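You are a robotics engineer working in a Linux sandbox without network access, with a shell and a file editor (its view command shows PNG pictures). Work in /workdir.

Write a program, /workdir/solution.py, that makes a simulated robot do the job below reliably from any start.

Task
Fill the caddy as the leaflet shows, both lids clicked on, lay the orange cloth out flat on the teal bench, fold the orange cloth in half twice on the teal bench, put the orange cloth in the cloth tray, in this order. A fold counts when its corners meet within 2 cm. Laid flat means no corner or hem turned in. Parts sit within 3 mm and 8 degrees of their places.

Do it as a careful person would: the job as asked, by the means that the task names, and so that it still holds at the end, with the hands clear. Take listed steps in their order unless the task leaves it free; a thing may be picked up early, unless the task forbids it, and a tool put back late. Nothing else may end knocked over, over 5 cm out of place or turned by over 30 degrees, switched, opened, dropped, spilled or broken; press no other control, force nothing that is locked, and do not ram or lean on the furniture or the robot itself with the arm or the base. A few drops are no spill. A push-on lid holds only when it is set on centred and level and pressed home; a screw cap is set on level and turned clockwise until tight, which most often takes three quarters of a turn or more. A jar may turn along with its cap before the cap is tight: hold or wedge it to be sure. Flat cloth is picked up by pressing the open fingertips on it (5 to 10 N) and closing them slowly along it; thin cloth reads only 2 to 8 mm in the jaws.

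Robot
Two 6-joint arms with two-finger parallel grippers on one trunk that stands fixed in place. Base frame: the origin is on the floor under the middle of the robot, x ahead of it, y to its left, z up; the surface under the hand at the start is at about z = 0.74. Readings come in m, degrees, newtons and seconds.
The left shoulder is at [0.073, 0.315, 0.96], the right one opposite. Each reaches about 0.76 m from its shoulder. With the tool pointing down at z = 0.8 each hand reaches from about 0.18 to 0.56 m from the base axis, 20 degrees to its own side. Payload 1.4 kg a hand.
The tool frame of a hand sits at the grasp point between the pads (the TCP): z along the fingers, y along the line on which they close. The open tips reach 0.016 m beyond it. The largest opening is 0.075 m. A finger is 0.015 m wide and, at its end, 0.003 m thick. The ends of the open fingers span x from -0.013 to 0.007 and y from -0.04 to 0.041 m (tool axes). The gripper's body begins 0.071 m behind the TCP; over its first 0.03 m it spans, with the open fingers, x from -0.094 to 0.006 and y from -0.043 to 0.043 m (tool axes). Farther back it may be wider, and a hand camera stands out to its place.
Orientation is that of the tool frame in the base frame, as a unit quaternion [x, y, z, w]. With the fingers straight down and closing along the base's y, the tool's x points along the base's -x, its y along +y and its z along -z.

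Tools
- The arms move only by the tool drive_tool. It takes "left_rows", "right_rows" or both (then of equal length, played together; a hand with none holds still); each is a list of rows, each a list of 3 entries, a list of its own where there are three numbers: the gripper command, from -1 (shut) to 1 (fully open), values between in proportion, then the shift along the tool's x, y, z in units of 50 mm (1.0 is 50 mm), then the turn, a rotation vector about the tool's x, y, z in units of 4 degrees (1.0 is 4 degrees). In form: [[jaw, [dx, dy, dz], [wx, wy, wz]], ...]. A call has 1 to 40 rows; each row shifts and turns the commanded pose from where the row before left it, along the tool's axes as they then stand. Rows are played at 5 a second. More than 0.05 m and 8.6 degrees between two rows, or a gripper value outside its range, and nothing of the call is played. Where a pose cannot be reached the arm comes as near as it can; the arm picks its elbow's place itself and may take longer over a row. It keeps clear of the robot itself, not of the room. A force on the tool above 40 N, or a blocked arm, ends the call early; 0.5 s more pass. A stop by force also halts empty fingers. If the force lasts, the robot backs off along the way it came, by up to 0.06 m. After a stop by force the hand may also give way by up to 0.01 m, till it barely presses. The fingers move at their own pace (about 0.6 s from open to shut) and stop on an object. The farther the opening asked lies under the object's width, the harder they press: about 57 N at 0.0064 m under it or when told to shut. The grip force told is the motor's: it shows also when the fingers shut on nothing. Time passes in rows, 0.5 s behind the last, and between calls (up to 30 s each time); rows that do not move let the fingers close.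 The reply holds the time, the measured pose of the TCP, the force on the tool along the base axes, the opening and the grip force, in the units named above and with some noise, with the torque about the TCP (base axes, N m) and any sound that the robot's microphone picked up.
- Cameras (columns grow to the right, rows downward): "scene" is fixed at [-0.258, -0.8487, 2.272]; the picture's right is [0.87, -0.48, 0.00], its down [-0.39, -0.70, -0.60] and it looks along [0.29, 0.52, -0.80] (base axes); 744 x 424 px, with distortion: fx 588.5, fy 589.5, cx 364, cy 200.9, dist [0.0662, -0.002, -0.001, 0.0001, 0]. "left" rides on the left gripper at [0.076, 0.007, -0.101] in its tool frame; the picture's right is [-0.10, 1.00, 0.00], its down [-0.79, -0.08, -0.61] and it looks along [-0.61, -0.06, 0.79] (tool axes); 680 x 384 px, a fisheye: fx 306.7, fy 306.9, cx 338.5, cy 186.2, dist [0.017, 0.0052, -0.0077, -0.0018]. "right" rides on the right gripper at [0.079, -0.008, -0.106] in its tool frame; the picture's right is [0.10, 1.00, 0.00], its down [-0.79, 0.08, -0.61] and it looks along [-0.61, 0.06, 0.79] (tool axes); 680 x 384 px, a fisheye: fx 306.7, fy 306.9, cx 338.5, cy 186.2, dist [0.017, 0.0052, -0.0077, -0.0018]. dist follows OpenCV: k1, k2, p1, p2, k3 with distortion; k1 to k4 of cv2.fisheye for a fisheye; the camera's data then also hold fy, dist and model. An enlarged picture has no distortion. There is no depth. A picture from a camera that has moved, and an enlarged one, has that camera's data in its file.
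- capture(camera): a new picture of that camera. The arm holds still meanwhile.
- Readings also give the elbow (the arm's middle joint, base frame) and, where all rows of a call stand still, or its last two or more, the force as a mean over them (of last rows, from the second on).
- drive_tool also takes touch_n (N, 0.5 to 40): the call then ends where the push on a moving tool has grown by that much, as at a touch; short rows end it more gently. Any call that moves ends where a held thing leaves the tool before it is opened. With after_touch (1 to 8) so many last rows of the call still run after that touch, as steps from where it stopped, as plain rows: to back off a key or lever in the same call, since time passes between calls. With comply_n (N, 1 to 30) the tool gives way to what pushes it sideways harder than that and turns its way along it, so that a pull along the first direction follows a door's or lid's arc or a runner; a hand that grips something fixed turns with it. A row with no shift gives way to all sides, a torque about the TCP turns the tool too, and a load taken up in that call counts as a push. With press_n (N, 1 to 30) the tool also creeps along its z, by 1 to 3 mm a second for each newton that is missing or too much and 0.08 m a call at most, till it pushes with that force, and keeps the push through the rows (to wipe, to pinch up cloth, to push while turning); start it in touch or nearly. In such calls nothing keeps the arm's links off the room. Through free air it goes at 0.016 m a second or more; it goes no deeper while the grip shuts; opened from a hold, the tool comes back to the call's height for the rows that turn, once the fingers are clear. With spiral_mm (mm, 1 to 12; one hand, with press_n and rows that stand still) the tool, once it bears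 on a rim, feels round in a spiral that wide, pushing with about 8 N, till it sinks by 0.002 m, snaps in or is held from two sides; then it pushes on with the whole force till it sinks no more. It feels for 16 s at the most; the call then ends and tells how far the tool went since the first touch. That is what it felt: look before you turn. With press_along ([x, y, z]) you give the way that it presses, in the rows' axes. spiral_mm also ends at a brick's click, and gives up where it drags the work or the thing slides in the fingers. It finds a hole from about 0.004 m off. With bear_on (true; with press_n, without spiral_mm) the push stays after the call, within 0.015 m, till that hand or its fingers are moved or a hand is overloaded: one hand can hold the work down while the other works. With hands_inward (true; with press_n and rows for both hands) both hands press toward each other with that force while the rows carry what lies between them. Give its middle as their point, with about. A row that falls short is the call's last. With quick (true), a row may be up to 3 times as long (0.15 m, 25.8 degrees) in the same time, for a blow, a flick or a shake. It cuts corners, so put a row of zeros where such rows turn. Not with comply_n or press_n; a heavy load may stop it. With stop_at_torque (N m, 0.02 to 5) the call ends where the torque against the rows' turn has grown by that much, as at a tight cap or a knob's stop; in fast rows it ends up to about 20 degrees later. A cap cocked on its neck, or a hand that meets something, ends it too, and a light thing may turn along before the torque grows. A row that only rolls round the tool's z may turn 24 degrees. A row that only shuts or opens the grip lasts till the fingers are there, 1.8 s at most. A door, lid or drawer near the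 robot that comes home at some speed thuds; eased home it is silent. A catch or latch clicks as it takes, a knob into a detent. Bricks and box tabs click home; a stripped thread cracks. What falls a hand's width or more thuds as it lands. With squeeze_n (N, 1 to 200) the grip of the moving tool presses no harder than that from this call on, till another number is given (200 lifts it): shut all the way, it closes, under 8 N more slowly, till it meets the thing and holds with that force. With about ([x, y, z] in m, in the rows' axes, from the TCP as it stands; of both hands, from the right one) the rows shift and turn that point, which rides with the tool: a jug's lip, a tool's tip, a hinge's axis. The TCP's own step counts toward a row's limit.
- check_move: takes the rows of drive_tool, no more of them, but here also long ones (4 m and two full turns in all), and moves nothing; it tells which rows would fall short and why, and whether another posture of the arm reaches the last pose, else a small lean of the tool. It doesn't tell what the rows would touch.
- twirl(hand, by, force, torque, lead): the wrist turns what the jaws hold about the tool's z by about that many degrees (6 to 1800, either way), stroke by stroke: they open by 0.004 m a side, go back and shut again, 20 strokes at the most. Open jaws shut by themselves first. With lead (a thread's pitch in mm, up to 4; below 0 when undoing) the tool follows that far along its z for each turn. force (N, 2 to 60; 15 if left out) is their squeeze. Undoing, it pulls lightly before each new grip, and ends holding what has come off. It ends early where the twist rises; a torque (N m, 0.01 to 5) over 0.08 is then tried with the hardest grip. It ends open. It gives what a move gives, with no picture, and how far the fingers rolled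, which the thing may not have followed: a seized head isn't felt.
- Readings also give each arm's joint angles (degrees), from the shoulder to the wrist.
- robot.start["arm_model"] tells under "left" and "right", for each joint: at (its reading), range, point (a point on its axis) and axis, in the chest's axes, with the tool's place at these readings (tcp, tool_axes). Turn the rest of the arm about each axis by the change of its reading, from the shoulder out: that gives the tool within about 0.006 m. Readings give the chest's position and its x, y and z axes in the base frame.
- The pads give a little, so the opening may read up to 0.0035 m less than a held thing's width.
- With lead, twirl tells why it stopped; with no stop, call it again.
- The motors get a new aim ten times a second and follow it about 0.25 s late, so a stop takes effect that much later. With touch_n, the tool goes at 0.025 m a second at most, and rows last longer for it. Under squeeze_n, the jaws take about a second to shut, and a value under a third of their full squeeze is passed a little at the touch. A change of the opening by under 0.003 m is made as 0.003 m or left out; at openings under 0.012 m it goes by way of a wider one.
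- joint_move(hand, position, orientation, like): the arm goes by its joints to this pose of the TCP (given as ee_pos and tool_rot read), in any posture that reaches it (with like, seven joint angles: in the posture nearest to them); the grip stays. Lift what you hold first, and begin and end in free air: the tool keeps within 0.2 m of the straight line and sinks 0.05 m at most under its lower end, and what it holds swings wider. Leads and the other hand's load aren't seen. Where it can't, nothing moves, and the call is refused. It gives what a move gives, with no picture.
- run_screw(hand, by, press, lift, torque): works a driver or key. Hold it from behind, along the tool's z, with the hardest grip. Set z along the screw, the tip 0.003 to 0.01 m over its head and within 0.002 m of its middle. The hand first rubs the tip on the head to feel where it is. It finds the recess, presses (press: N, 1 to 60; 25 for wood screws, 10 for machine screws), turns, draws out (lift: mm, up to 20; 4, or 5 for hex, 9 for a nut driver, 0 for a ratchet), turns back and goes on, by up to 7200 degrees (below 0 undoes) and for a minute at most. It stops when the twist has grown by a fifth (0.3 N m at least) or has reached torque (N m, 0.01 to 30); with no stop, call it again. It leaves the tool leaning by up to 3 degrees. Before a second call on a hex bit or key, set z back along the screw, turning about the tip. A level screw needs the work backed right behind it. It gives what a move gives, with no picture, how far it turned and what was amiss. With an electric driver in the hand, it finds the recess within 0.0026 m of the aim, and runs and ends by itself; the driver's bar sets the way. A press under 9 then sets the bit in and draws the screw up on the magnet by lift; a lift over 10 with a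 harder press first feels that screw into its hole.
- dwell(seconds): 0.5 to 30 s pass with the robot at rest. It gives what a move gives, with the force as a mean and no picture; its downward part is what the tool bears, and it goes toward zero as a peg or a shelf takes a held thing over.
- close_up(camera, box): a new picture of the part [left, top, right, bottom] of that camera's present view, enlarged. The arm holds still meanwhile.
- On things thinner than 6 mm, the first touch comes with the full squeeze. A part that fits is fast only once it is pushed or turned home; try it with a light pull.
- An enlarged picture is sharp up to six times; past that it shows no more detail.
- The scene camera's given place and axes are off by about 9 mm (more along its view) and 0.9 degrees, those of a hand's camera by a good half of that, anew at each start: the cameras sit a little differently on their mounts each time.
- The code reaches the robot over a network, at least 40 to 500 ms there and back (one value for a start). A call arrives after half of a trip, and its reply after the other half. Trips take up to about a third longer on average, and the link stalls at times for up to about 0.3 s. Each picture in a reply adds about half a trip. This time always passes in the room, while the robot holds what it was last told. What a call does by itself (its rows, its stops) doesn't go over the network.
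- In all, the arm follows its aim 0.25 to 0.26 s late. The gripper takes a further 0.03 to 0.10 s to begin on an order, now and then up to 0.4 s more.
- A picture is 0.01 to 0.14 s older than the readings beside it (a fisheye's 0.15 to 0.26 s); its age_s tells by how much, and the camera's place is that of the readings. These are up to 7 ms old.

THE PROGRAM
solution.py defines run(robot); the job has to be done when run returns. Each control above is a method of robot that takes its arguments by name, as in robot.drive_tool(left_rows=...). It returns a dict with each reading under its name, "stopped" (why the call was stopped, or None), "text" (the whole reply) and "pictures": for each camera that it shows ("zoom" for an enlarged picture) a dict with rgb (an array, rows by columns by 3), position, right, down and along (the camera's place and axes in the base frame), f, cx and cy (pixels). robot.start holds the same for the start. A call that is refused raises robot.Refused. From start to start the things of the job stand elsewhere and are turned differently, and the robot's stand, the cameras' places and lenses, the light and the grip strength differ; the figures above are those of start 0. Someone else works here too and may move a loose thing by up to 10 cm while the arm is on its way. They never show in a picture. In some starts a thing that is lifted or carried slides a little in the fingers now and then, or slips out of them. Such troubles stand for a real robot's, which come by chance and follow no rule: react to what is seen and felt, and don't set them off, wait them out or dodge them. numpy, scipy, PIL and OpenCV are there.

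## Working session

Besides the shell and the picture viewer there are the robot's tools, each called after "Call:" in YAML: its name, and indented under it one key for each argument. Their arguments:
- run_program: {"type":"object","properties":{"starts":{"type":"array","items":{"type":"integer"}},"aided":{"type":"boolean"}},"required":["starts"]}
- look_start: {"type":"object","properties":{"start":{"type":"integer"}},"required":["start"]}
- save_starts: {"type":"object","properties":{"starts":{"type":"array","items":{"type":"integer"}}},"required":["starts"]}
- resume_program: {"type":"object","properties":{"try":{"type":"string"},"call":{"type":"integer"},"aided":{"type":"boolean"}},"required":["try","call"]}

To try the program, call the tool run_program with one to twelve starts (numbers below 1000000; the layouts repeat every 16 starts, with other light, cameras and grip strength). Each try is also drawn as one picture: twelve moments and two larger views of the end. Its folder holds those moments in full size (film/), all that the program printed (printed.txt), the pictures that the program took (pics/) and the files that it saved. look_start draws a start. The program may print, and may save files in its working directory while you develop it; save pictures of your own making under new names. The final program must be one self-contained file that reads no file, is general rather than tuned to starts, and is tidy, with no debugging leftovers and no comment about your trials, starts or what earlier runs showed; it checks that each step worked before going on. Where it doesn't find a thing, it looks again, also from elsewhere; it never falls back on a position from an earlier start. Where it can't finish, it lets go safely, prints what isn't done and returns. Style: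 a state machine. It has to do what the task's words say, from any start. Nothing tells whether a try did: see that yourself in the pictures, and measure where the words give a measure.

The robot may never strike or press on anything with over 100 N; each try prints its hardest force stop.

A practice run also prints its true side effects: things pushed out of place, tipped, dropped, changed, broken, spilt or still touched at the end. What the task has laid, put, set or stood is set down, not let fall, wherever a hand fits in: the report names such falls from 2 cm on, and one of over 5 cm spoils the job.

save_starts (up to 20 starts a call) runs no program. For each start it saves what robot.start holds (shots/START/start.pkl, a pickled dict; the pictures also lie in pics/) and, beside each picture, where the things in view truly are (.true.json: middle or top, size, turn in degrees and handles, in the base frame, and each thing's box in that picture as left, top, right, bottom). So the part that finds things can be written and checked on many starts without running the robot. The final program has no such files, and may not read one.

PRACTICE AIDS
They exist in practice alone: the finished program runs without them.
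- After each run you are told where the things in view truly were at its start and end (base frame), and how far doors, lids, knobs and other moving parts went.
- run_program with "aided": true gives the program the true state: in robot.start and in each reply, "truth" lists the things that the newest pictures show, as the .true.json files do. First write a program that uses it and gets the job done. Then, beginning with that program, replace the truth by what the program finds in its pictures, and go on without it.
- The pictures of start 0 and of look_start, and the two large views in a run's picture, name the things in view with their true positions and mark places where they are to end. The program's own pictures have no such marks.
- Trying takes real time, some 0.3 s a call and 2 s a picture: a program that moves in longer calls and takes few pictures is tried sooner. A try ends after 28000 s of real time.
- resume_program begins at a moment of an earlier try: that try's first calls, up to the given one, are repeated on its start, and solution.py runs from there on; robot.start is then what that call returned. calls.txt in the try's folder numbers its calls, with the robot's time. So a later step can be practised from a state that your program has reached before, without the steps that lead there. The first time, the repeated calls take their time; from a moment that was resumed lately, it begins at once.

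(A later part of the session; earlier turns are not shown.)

View /workdir/v/scene0.png

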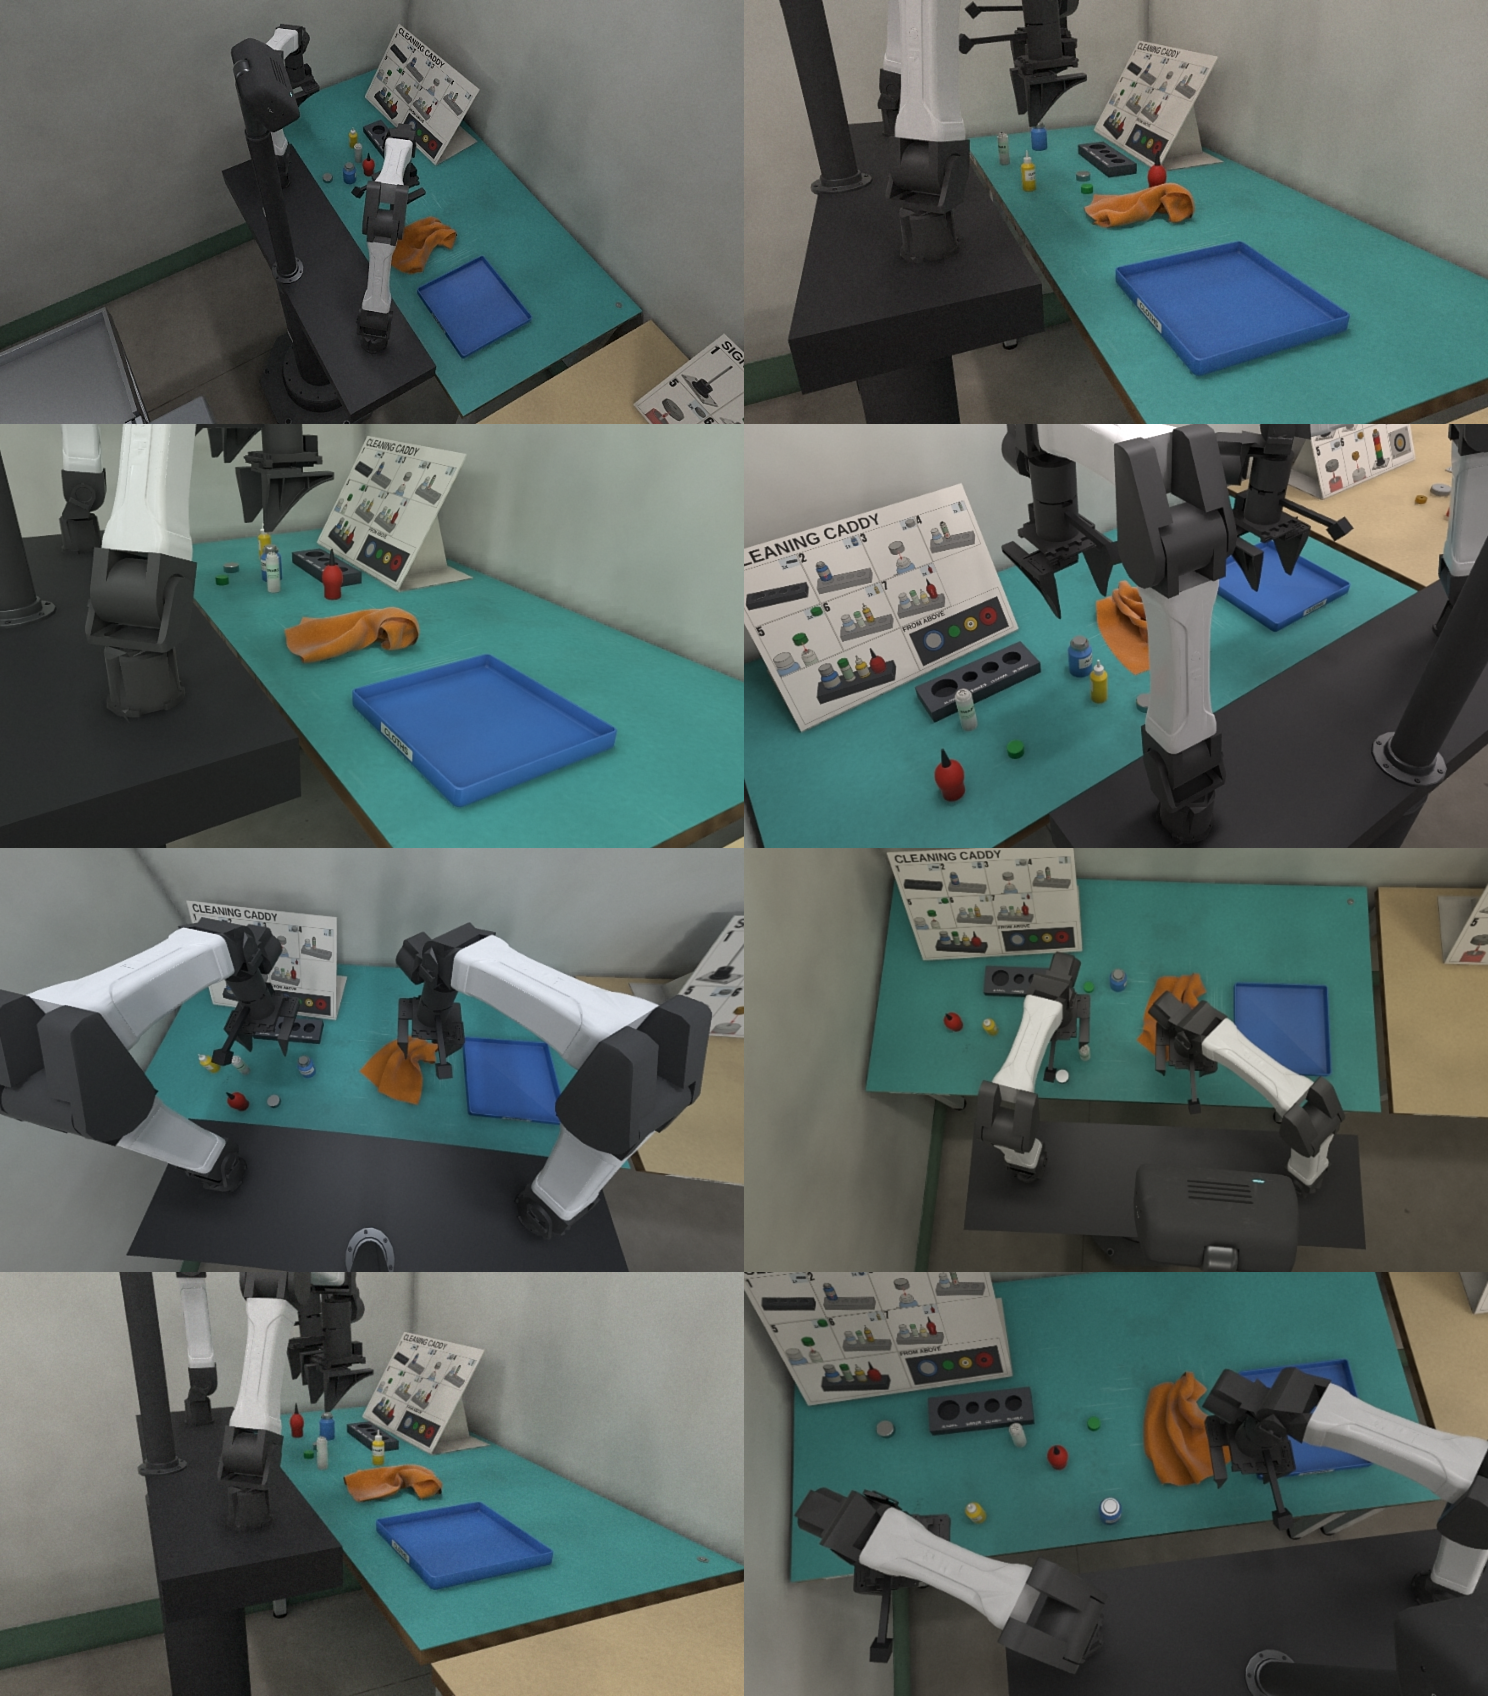

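View /workdir/v/scene1.png

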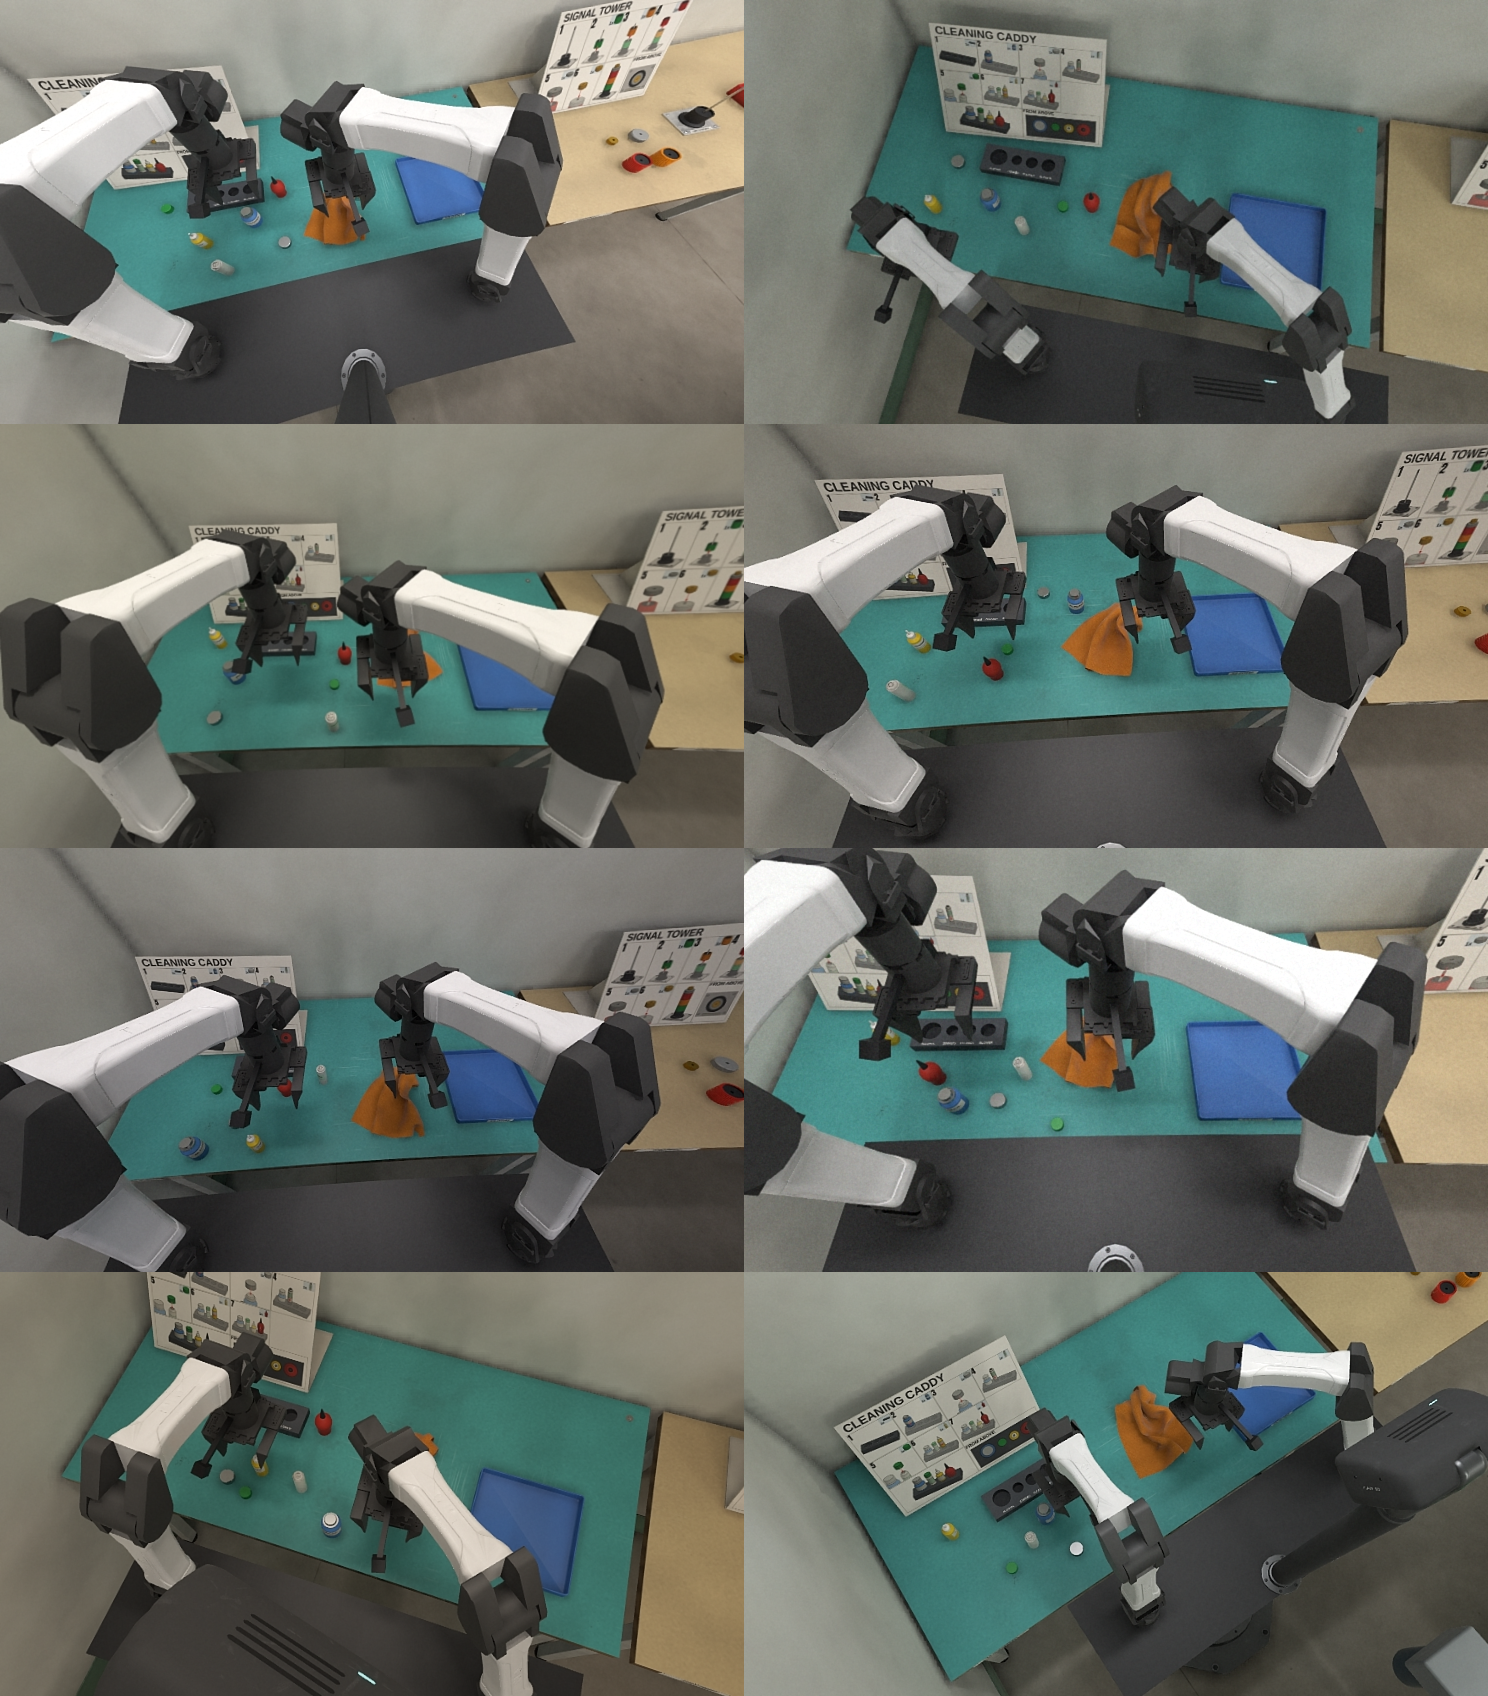

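View /workdir/v/left0.png

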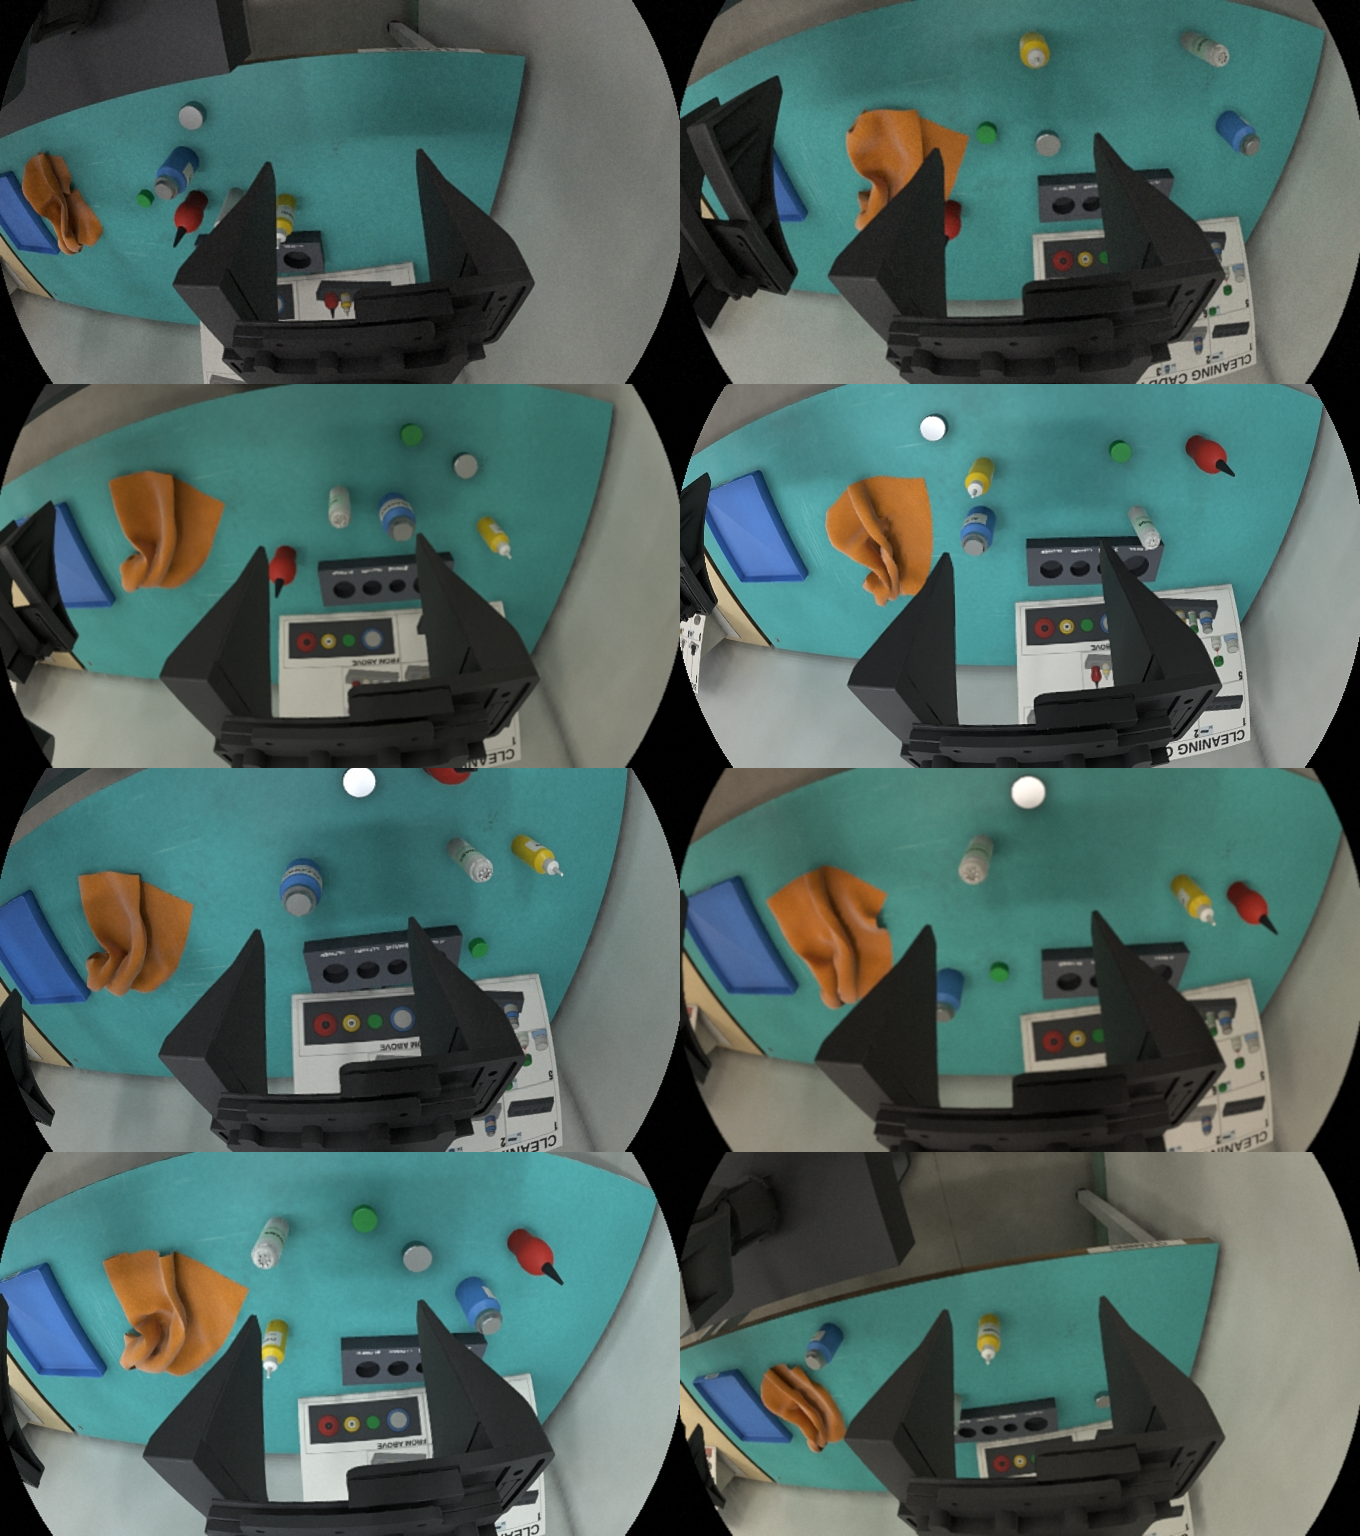

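```bash
cd /workdir; cat > solution.py <<'E'
import numpy as np, cv2, pickle
def run(robot):
    print(robot.start.get('truth'))
    print([a for a in dir(robot) if not a.startswith('_')])
    for cam,box in (('scene',[0,50,290,320]),('scene',[160,190,400,390]),('left',[250,20,560,220]),('right',[150,30,450,260])):
        r=robot.close_up(camera=cam,box=box)
        print(r['text'])
        print({k:(v if k!='pictures' else {c:{a:(b.shape if a=='rgb' else b) for a,b in p.items()} for c,p in v.items()}) for k,v in r.items() if k not in('text','truth')})
    r=robot.drive_tool(left_rows=[[1,[0,0,-0.5],[0,0,0]]]*2)
    print({k:(v if k!='pictures' else {c:{a:(b.shape if a=='rgb' else b) for a,b in p.items()} for c,p in v.items()}) for k,v in r.items()})
    r=robot.capture(camera='left')
    print({k:(v if k!='pictures' else {c:{a:(b.shape if a=='rgb' else b) for a,b in p.items()} for c,p in v.items()}) for k,v in r.items()})
    r=robot.check_move(left_rows=[[1,[-10,0,0],[0,0,0]]])
    print(r)
E
```

```text
(no output)
```

Call:
run_program:
  starts: [3]
  aided: true

```text
start 3: the program ran to its end; ended at 2 s after 7 calls; force stops 0; side effects: none; picture: runs/002_start3/film.png
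truly, at the start (base frame, m): blue pump dispenser middle [0.459, 0.192, 0.777], turned -39.0 degrees; white swab tube middle [0.457, 0.419, 0.779], turned -93.0 degrees; yellow cleaner dropper middle [0.38, 0.205, 0.785], turned 100.0 degrees; red dust blower middle [0.35, 0.496, 0.79], turned -162.0 degrees; steel dispenser lid middle [0.316, 0.15, 0.747], turned -175.0 degrees; green tube lid middle [0.361, 0.384, 0.747], turned -82.0 degrees; orange cloth middle [0.509, 0.019, 0.757], its own corners [[0.547, 0.072, 0.741], [0.597, 0.004, 0.74], [0.432, -0.038, 0.741], [0.386, 0.119, 0.743]], 33% lying open; teal bench top [0.54, 0.1, 0.74], turned -90.0 degrees; cloth tray top [0.435, -0.3, 0.744], turned -90.0 degrees; cleaning caddy middle [0.535, 0.36, 0.753], turned -90.0 degrees; cloth tray middle [0.435, -0.3, 0.752], turned -90.0 degrees
truly, at the end (base frame, m): blue pump dispenser middle [0.459, 0.192, 0.777], turned -39.0 degrees; white swab tube middle [0.457, 0.419, 0.779], turned -93.0 degrees; yellow cleaner dropper middle [0.38, 0.205, 0.785], turned 100.0 degrees; red dust blower middle [0.35, 0.496, 0.79], turned -162.0 degrees; steel dispenser lid middle [0.316, 0.15, 0.747], turned -175.0 degrees; green tube lid middle [0.361, 0.384, 0.747], turned -82.0 degrees; orange cloth middle [0.509, 0.019, 0.757], its own corners [[0.547, 0.072, 0.741], [0.597, 0.004, 0.74], [0.432, -0.038, 0.741], [0.386, 0.119, 0.743]], 33% lying open; teal bench top [0.54, 0.1, 0.74], turned -90.0 degrees; cloth tray top [0.435, -0.3, 0.744], turned -90.0 degrees; cleaning caddy middle [0.535, 0.36, 0.753], turned -90.0 degrees; cloth tray middle [0.435, -0.3, 0.752], turned -90.0 degrees
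5, 0.235, 0.025], 'yaw': -90.0, 'tilt': 0, 'foot_top_z': [0.74, 0.765]}], 'pictures': {'left': {'position': array([0.2505, 0.2779, 1.1335]), 'right': array([1.005e-01, 9.949e-01, 5.000e-04]), 'down': array([ 0.783 , -0.0793,  0.617 ]), 'along': array([ 0.6138, -0.0616, -0.787 ]), 'f': 306.7, 'cx': 338.5, 'cy': 186.2, 'fy': 306.9, 'dist': array([ 0.017 ,  0.0052, -0.0077, -0.0018]), 'model': 'fisheye', 'age_s': 0.186, 'rgb': (384, 680, 3)}}}
{'stopped': None, 'text': 'left hand would fall short: row 1 (row 1: joint 4 at its end (1 is at the shoulder); short by 0.489 m and 0.0 degrees; no clear posture reaches the last pose from here)', 'left hand would fall short': 'row 1 (row 1: joint 4 at its end (1 is at the shoulder); short by 0.489 m and 0.0 degrees; no clear posture reaches the last pose from here)', 'truth': [{'name': 'blue pump dispenser', 'centre': [0.459, 0.192, 0.777], 'size': [0.044, 0.044, 0.075], 'yaw': -39.0, 'tilt': 0, 'foot_top_z': [0.74, 0.815]}, {'name': 'white swab tube', 'centre': [0.457, 0.419, 0.779], 'size': [0.026, 0.026, 0.079], 'yaw': -93.0, 'tilt': 0, 'foot_top_z': [0.74, 0.819]}, {'name': 'yellow cleaner dropper', 'centre': [0.38, 0.205, 0.785], 'size': [0.03, 0.03, 0.09], 'yaw': 100.0, 'tilt': 0, 'foot_top_z': [0.74, 0.83]}, {'name': 'red dust blower', 'centre': [0.35, 0.496, 0.79], 'size': [0.042, 0.042, 0.1], 'yaw': -162.0, 'tilt': 0, 'foot_top_z': [0.74, 0.84]}, {'name': 'steel dispenser lid', 'centre': [0.316, 0.15, 0.747], 'size': [0.034, 0.034, 0.015], 'yaw': -175.0, 'tilt': 0, 'foot_top_z': [0.74, 0.755]}, {'name': 'green tube lid', 'centre': [0.361, 0.384, 0.747], 'size': [0.027, 0.027, 0.015], 'yaw': -82.0, 'tilt': 0, 'foot_top_z': [0.74, 0.755]}, {'name': 'orange cloth', 'centre': [0.509, 0.019, 0.757], 'corners': [[0.386, 0.119, 0.743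], [0.413, -0.056, 0.745], [0.6, -0.019, 0.761], [0.586, 0.066, 0.77]], 'top_z': 0.795, 'own_corners': [[0.547, 0.072, 0.741], [0.597, 0.004, 0.74], [0.432, -0.038, 0.741], [0.386, 0.119, 0.743]], 'lies_open': 0.33}, {'name': 'teal bench', 'top': [0.54, 0.1, 0.74], 'size': [1.26, 0.59], 'yaw': -90.0}, {'name': 'cloth tray', 'top': [0.435, -0.3, 0.744], 'size': [0.223, 0.223], 'yaw': -90.0}, {'name': 'cleaning caddy', 'centre': [0.535, 0.36, 0.753], 'size': [0.21, 0.074, 0.026], 'yaw': -90.0, 'tilt': 0, 'foot_top_z': [0.74, 0.766]}, {'name': 'cloth tray', 'centre': [0.435, -0.3, 0.752], 'size': [0.235, 0.235, 0.025], 'yaw': -90.0, 'tilt': 0, 'foot_top_z': [0.74, 0.765]}], 'pictures': {}}
```

```bash
cd /workdir; ls -R runs/002_start3; cat runs/002_start3/calls.txt; python3 - <<'E'
import re
t=open('runs/002_start3/printed.txt').read().split('\n')
for l in t[1:]:
    l=re.sub(r"'truth': \[.*\]\}\],?","",l)
    print(l[:1800])
E
```

```text
runs/002_start3:
calls.txt
film
film.png
pics
printed.txt
solution.py

runs/002_start3/film:
00_0s.png
01_0s.png
02_0s.png
03_0s.png
04_0s.png
05_0s.png
06_2s.png
07_2s.png
08_2s.png
09_2s.png
10_2s.png
11_2s.png

runs/002_start3/pics:
000_left.json
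000_left.png
000_right.json
000_right.png
000_scene.json
000_scene.png
001_zoom.json
001_zoom.png
002_zoom.json
002_zoom.png
003_zoom.json
003_zoom.png
004_zoom.json
004_zoom.png
006_left.json
006_left.png
1 0.1 s close_up
2 0.3 s close_up
3 0.5 s close_up
4 0.8 s close_up
5 1.7 s drive_tool
6 1.8 s capture
7 2.1 s check_move
['Refused', 'start']
1.58 times; it has an f, cx and cy of its own
{'stopped': None, '1.58 times; it has an f, cx and cy of its own': '', 'pictures': {'zoom': {'position': array([-0.2195,  0.6234,  1.5067]), 'right': array([-0.5847, -0.8112,  0.    ]), 'down': array([-0.511 ,  0.3683, -0.7766]), 'along': array([ 0.63  , -0.4541, -0.6299]), 'f': 924.1, 'cx': 617.8, 'cy': 236.1, 'age_s': 0.075, 'rgb': (423, 744, 3)}}}
2.13 times; it has an f, cx and cy of its own
{'stopped': None, '2.13 times; it has an f, cx and cy of its own': '', 'pictures': {'zoom': {'position': array([-0.2195,  0.6234,  1.5067]), 'right': array([-0.5847, -0.8112,  0.    ]), 'down': array([-0.511 ,  0.3683, -0.7766]), 'along': array([ 0.63  , -0.4541, -0.6299]), 'f': 1248.5, 'cx': 549.3, 'cy': 23.1, 'age_s': 0.084, 'rgb': (423, 744, 3)}}}
1.68 times; it has an f, cx and cy of its own
{'stopped': None, '1.68 times; it has an f, cx and cy of its own': '', 'pictures': {'zoom': {'position': array([0.2514, 0.2775, 1.1263]), 'right': array([1.007e-01, 9.949e-01, 7.000e-04]), 'down': array([ 0.7842, -0.0798,  0.6153]), 'along': array([ 0.6123, -0.0615, -0.7883]), 'f': 515.2, 'cx': 169.1, 'cy': 497.1, 'age_s': 0.214, 'rgb': (680, 680, 3)}}}
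1.86 times; it has an f, cx and cy of its own
{'stopped': None, '1.86 times; it has an f, cx and cy of its own': '', 'pictures': {'zoom': {'position': array([ 0.1853, -0.0706,  1.0693]), 'right': array([-0.117 ,  0.9931, -0.0076]), 'down': array([0.7775, 0.0963, 0.6215]), 'along': array([ 0.6179,  0.0668, -0.7834]), 'f': 570.1, 'cx': 442.8, 'cy': 443.5, 'age_s': 0.249, 'rgb': (680, 680, 3)}}}
{'stopped': None, 'text': "time_s: 1.7\nleft_ee_pos: [0.3309, 0.2699, 1.0272]\nleft_tool_rot: [0.002, 1.0, -0.001, 0.004]\nleft_force: [-2.3, 0.5, -2.2]\nleft_torque: [0.0, 0.0, -0.03]\nleft_width: 0.075\nleft_finger_force: 0.1\nleft_joint angles: [5.4, 10.2, 0.0, 82.6, 86.7, 89.9, 5.2]\nleft_elbow: [0.1258, 0.294, 1.2201]\nleft hand out of reach, approached as far as the arm can: row 1 (row 1: joint 4 at its end (1 is at the shoulder); short by 0.015 m and 0.0 degrees)\nright_ee_pos: [0.2664, -0.0627, 0.9637]\nright_tool_rot: [-0.01, 1.0, -0.004, 0.005]\nright_force: [0.0, 0.1, -0.3]\nright_torque: [0.01, 0.0, -0.03]\nright_width: 0.075\nright_finger_force: 0.0\nright_joint angles: [43.9, 16.0, 0.0, 89.8, 74.0, 90.8, 42.9]\nright_elbow: [0.1269, -0.236, 1.214]\nleft joints allow a turn about the tool's z of: [130.0, -120.0]\nchest position: [0.0, 0.0001, 0.96]\nchest axes: [[1.0, 0.0, 0.0], [0.0, 1.0, 0.0], [0.0, 0.0, 1.0]]", 'time_s': 1.7, 'left_ee_pos': [0.3309, 0.2699, 1.0272], 'left_tool_rot': [0.002, 1.0, -0.001, 0.004], 'left_force': [-2.3, 0.5, -2.2], 'left_torque': [0.0, 0.0, -0.03], 'left_width': 0.075, 'left_finger_force': 0.1, 'left_joint angles': [5.4, 10.2, 0.0, 82.6, 86.7, 89.9, 5.2], 'left_elbow': [0.1258, 0.294, 1.2201], 'left hand out of reach, approached as far as the arm can': 'row 1 (row 1: joint 4 at its end (1 is at the shoulder); short by 0.015 m and 0.0 degrees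)', 'right_ee_pos': [0.2664, -0.0627, 0.9637], 'right_tool_rot': [-0.01, 1.0, -0.004, 0.005], 'right_force': [0.0, 0.1, -0.3], 'right_torque': [0.01, 0.0, -0.03], 'right_width': 0.075, 'right_finger_force': 0.0, 'right_joint angles': [43.9, 16.0, 0.0, 89.8, 74.0, 90.8, 42.9], 'right_elbow': [0.1269, -0.236, 1.214], "left joints allow a turn about the tool's z of": [130.0, -120.0], 'chest p
{'stopped': None, 'text': 'taken', 'taken': '',  'pictures': {'left': {'position': array([0.2505, 0.2779, 1.1335]), 'right': array([1.005e-01, 9.949e-01, 5.000e-04]), 'down': array([ 0.783 , -0.0793,  0.617 ]), 'along': array([ 0.6138, -0.0616, -0.787 ]), 'f': 306.7, 'cx': 338.5, 'cy': 186.2, 'fy': 306.9, 'dist': array([ 0.017 ,  0.0052, -0.0077, -0.0018]), 'model': 'fisheye', 'age_s': 0.186, 'rgb': (384, 680, 3)}}}
{'stopped': None, 'text': 'left hand would fall short: row 1 (row 1: joint 4 at its end (1 is at the shoulder); short by 0.489 m and 0.0 degrees; no clear posture reaches the last pose from here)', 'left hand would fall short': 'row 1 (row 1: joint 4 at its end (1 is at the shoulder); short by 0.489 m and 0.0 degrees; no clear posture reaches the last pose from here)',  'pictures': {}}
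```

```bash
cd /workdir; python3 -c "
import cv2,numpy as np
a=[cv2.imread(f'runs/002_start3/pics/00{i}_zoom.png') for i in (1,2,3,4)]
top=np.hstack([a[0],a[1]]); bot=np.hstack([a[2],a[3]]); bot=cv2.copyMakeBorder(bot,0,0,0,top.shape[1]-bot.shape[1],0)
cv2.imwrite('v/a.png',np.vstack([top,bot]))"
```

```text
(no output)
```

View /workdir/v/a.png

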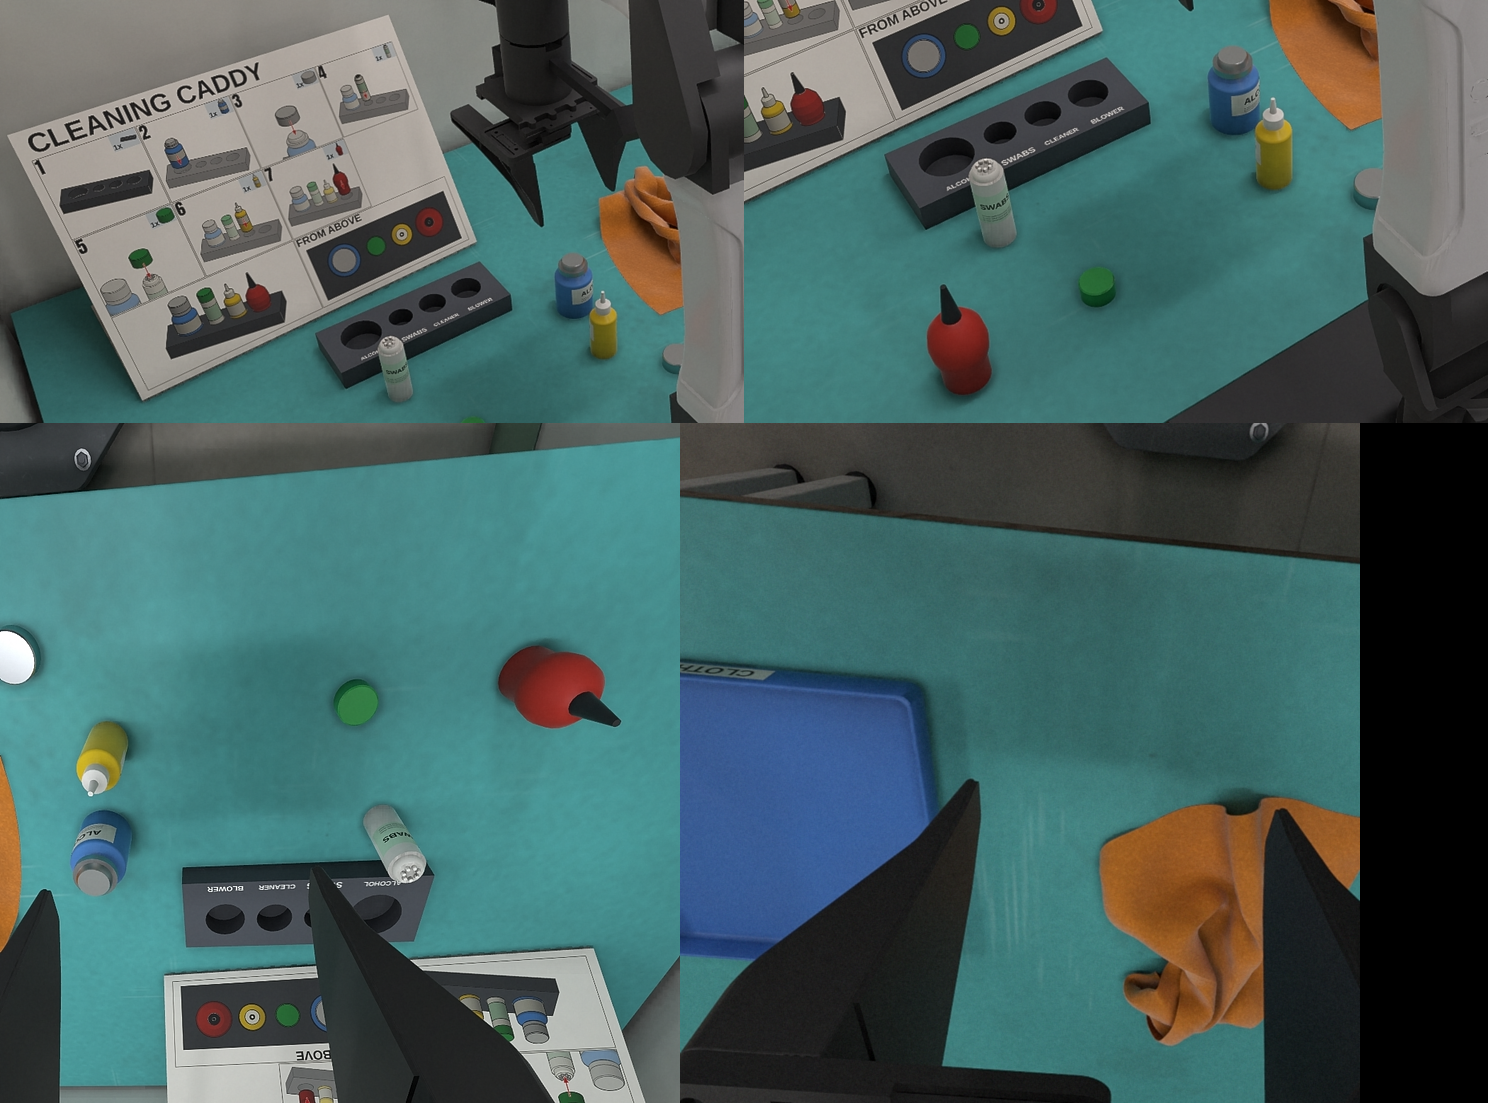

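```bash
mkdir -p /workdir/dev && cd /workdir/dev && cat > kin.py <<'E'
import numpy as np, cv2, pickle, time
from scipy.spatial.transform import Rotation as Rot

def rotv(v): return Rot.from_rotvec(v).as_matrix()
def vrot(R): return Rot.from_matrix(R).as_rotvec()
def unit(v):
    v=np.asarray(v,float); return v/np.linalg.norm(v)
DOWN=np.diag([-1.,1.,-1.])
def down(yaw=0., lean=0., roll=0.):
    """yaw about base z; lean: fingers tilt away from the camera side (forward)"""
    return rotv([0,0,np.radians(yaw)])@rotv([0,-np.radians(lean),0])@rotv([np.radians(roll),0,0])@DOWN
J=[0,1,3,4,5,6]
class Kin:
    def __init__(s,m,chest):
        s.q0=np.radians(m['at'])[J]; s.lim=np.radians(m['range'])[J]
        s.pt=np.array(m['point'])[J]+chest; s.ax=np.array(m['axis'])[J]
        s.ax/=np.linalg.norm(s.ax,axis=1)[:,None]
        s.p0=np.array(m['tcp'])+chest
        U,_,V=np.linalg.svd(np.array(m['tool_axes']).T); s.R0=U@V
    def fk(s,q,full=False):
        R=np.eye(3); t=np.zeros(3); P=[];A=[]
        for i in range(6):
            P.append(R@s.pt[i]+t); A.append(R@s.ax[i])
            Ri=cv2.Rodrigues(s.ax[i]*(q[i]-s.q0[i]))[0]
            t=t+R@(s.pt[i]-Ri@s.pt[i]); R=R@Ri
        p=R@s.p0+t; R=R@s.R0
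        if full: return p,R,np.array(P),np.array(A)
        return p,R
    def jac(s,q):
        p,R,P,A=s.fk(q,True)
        return p,R,np.vstack([np.cross(A,p-P).T,A.T])
    def ik(s,p,R,q=None,margin=0.):
        q=(s.q0 if q is None else q).copy()
        for i in range(60):
            pc,Rc,Jm=s.jac(q)
            e=np.r_[p-pc,0.3*cv2.Rodrigues(R@Rc.T)[0].ravel()]
            if np.linalg.norm(e)<1e-4: break
            Jm[3:]*=0.3
            d=np.linalg.solve(Jm.T@Jm+1e-4*np.eye(6),Jm.T@e)
            d*=min(1,0.4/np.abs(d).max())
            q=np.clip(q+d,s.lim[:,0]+margin,s.lim[:,1]-margin)
        return q,np.linalg.norm(e)
E
cat > reach.py <<'E'
from kin import *
st=pickle.load(open('../shots/3/start.pkl','rb'))
k=Kin(st['arm_model']['left'],np.array(st['chest position']))
print(np.round(k.pt,4),np.degrees(k.q0))
for lean in (0,15,30,45,60,90):
    print('lean',lean)
    for z in (0.75,0.8,0.85,0.9,0.95,1.0,1.05,1.1,1.15,1.2,1.3):
        ok=[r for r in np.arange(0.05,0.8,0.01) if k.ik(np.array([0.06+r,0.3,z]),down(0,lean),margin=0.03)[1]<1e-3]
        print('  ',z,(round(ok[0],2),round(ok[-1],2)) if ok else None,end=';')
    print()
E
python3 reach.py | sed 's/np.float64//g'
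```

```text
[[0.06   0.3001 0.9191]
 [0.0799 0.2982 0.96  ]
 [0.1263 0.2937 1.2198]
 [0.3741 0.2698 1.2605]
 [0.4137 0.266  1.1866]
 [0.3744 0.2697 1.1512]] [ 5.51 10.18 84.3  85.37 89.94  5.23]
lean 0
   0.75 ((0.07), (0.49));   0.8 ((0.05), (0.48));   0.85 ((0.05), (0.47));   0.9 ((0.05), (0.45));   0.95 ((0.05), (0.41));   1.0 ((0.11), (0.34));   1.05 None;   1.1 None;   1.15 None;   1.2 None;   1.3 None;
lean 15
   0.75 ((0.13), (0.55));   0.8 ((0.08), (0.55));   0.85 ((0.05), (0.53));   0.9 ((0.05), (0.52));   0.95 ((0.05), (0.49));   1.0 ((0.08), (0.46));   1.05 ((0.14), (0.4));   1.1 None;   1.15 None;   1.2 None;   1.3 None;
lean 30
   0.75 ((0.2), (0.61));   0.8 ((0.17), (0.61));   0.85 ((0.07), (0.6));   0.9 ((0.05), (0.59));   0.95 ((0.05), (0.57));   1.0 ((0.06), (0.54));   1.05 ((0.09), (0.5));   1.1 ((0.14), (0.45));   1.15 ((0.24), (0.35));   1.2 None;   1.3 None;
lean 45
   0.75 ((0.26), (0.67));   0.8 ((0.25), (0.67));   0.85 ((0.14), (0.66));   0.9 ((0.12), (0.65));   0.95 ((0.08), (0.63));   1.0 ((0.05), (0.61));   1.05 ((0.06), (0.58));   1.1 ((0.08), (0.54));   1.15 ((0.12), (0.49));   1.2 ((0.19), (0.42));   1.3 None;
lean 60
   0.75 ((0.33), (0.72));   0.8 ((0.3), (0.72));   0.85 ((0.29), (0.72));   0.9 ((0.19), (0.71));   0.95 ((0.16), (0.7));   1.0 ((0.12), (0.68));   1.05 ((0.05), (0.66));   1.1 ((0.05), (0.62));   1.15 ((0.06), (0.58));   1.2 ((0.09), (0.53));   1.3 ((0.26), (0.33));
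lean 90
   0.75 ((0.59), (0.75));   0.8 ((0.57), (0.76));   0.85 ((0.54), (0.77));   0.9 ((0.48), (0.77));   0.95 ((0.35), (0.77));   1.0 ((0.3), (0.77));   1.05 ((0.23), (0.75));   1.1 ((0.19), (0.74));   1.15 ((0.13), (0.72));   1.2 ((0.05), (0.69));   1.3 ((0.05), (0.6));
```

```bash
cd /workdir/dev && cat > e1.py <<'E'
def run(robot):
    st=robot.start; last=[st]
    def pose(h,r=None):
        r=r or last[0]; return np.array(r[h+'_ee_pos']),Rot.from_quat(r[h+'_tool_rot']).as_matrix()
    kin={h:Kin(st['arm_model'][h],np.array(st['chest position'])) for h in('left','right')}
    log=[]
    def go(h,p,R,jaw=1,hold=2,**kw):
        p0,R0=pose(h); w=vrot(R0.T@R)
        n=int(max(1,np.ceil(np.linalg.norm(p-p0)/0.03),np.ceil(np.degrees(np.linalg.norm(w))/7)))
        rows=[]
        for i in range(n):
            Ri=R0@rotv(w*i/n)
            rows.append([jaw,list(Ri.T@(p-p0)/n/0.05),list(np.degrees(w)/n/4)])
        rows+=[[jaw,[0,0,0],[0,0,0]]]*hold
        t=time.time()
        r=robot.drive_tool(**{h+'_rows':rows},**kw); last[0]=r
        p1,R1=pose(h)
        pf,Rf=kin[h].fk(np.radians(r[h+'_joint angles'])[J])
        print(h,'to',np.round(p,3),'err',np.round((p1-p)*1e3,1),np.round(np.degrees(vrot(R1@R.T)),2),'fk',np.round((pf-p1)*1e3,1),'F',r[h+'_force'],r['stopped'],r['time_s'],[k for k in r if 'reach' in k])
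    def still(h,n=3):
        p0,R0=pose(h)
        r=robot.drive_tool(**{h+'_rows':[[1,[0,0,0],[0,0,0]]]*n}); last[0]=r
        p1,R1=pose(h); print('  still',np.round((p1-p0)*1e3,1),np.round(np.degrees(vrot(R1@R0.T)),2),r[h+'_force'])
    def snap(h):
        r=robot.capture(camera=h); log.append((h,{k:v for k,v in last[0].items() if k!='pictures'},r['pictures'][h]))
    A=np.array
    go('right',A([0.27,-0.3,0.96]),down())
    for p,R in [([0.33,0.36,0.97],down()),([0.43,0.36,0.93],down()),([0.48,0.36,0.90],down(0,10)),([0.53,0.30,0.88],down(0,25)),([0.53,0.36,0.88],down(70,10)),([0.53,0.36,0.88],down(-70,10)),([0.33,0.36,0.97],down()),([0.38,0.2,0.95],down(20)),([0.38,0.5,0.95],down(-20)),([0.33,0.36,0.97],down())]:
        go('left',A(p),R); snap('left'); still('left'); still('left'); 
    for d in (0.001,0.002,0.004,-0.001,-0.002,-0.004):
        for ax in range(3):
            p,R=pose('left'); go('left',p+np.eye(3)[ax]*d,R)
    pickle.dump(log,open('log.pkl','wb'))
E
cat kin.py e1.py > ../solution.py
```

```text
(no output)
```

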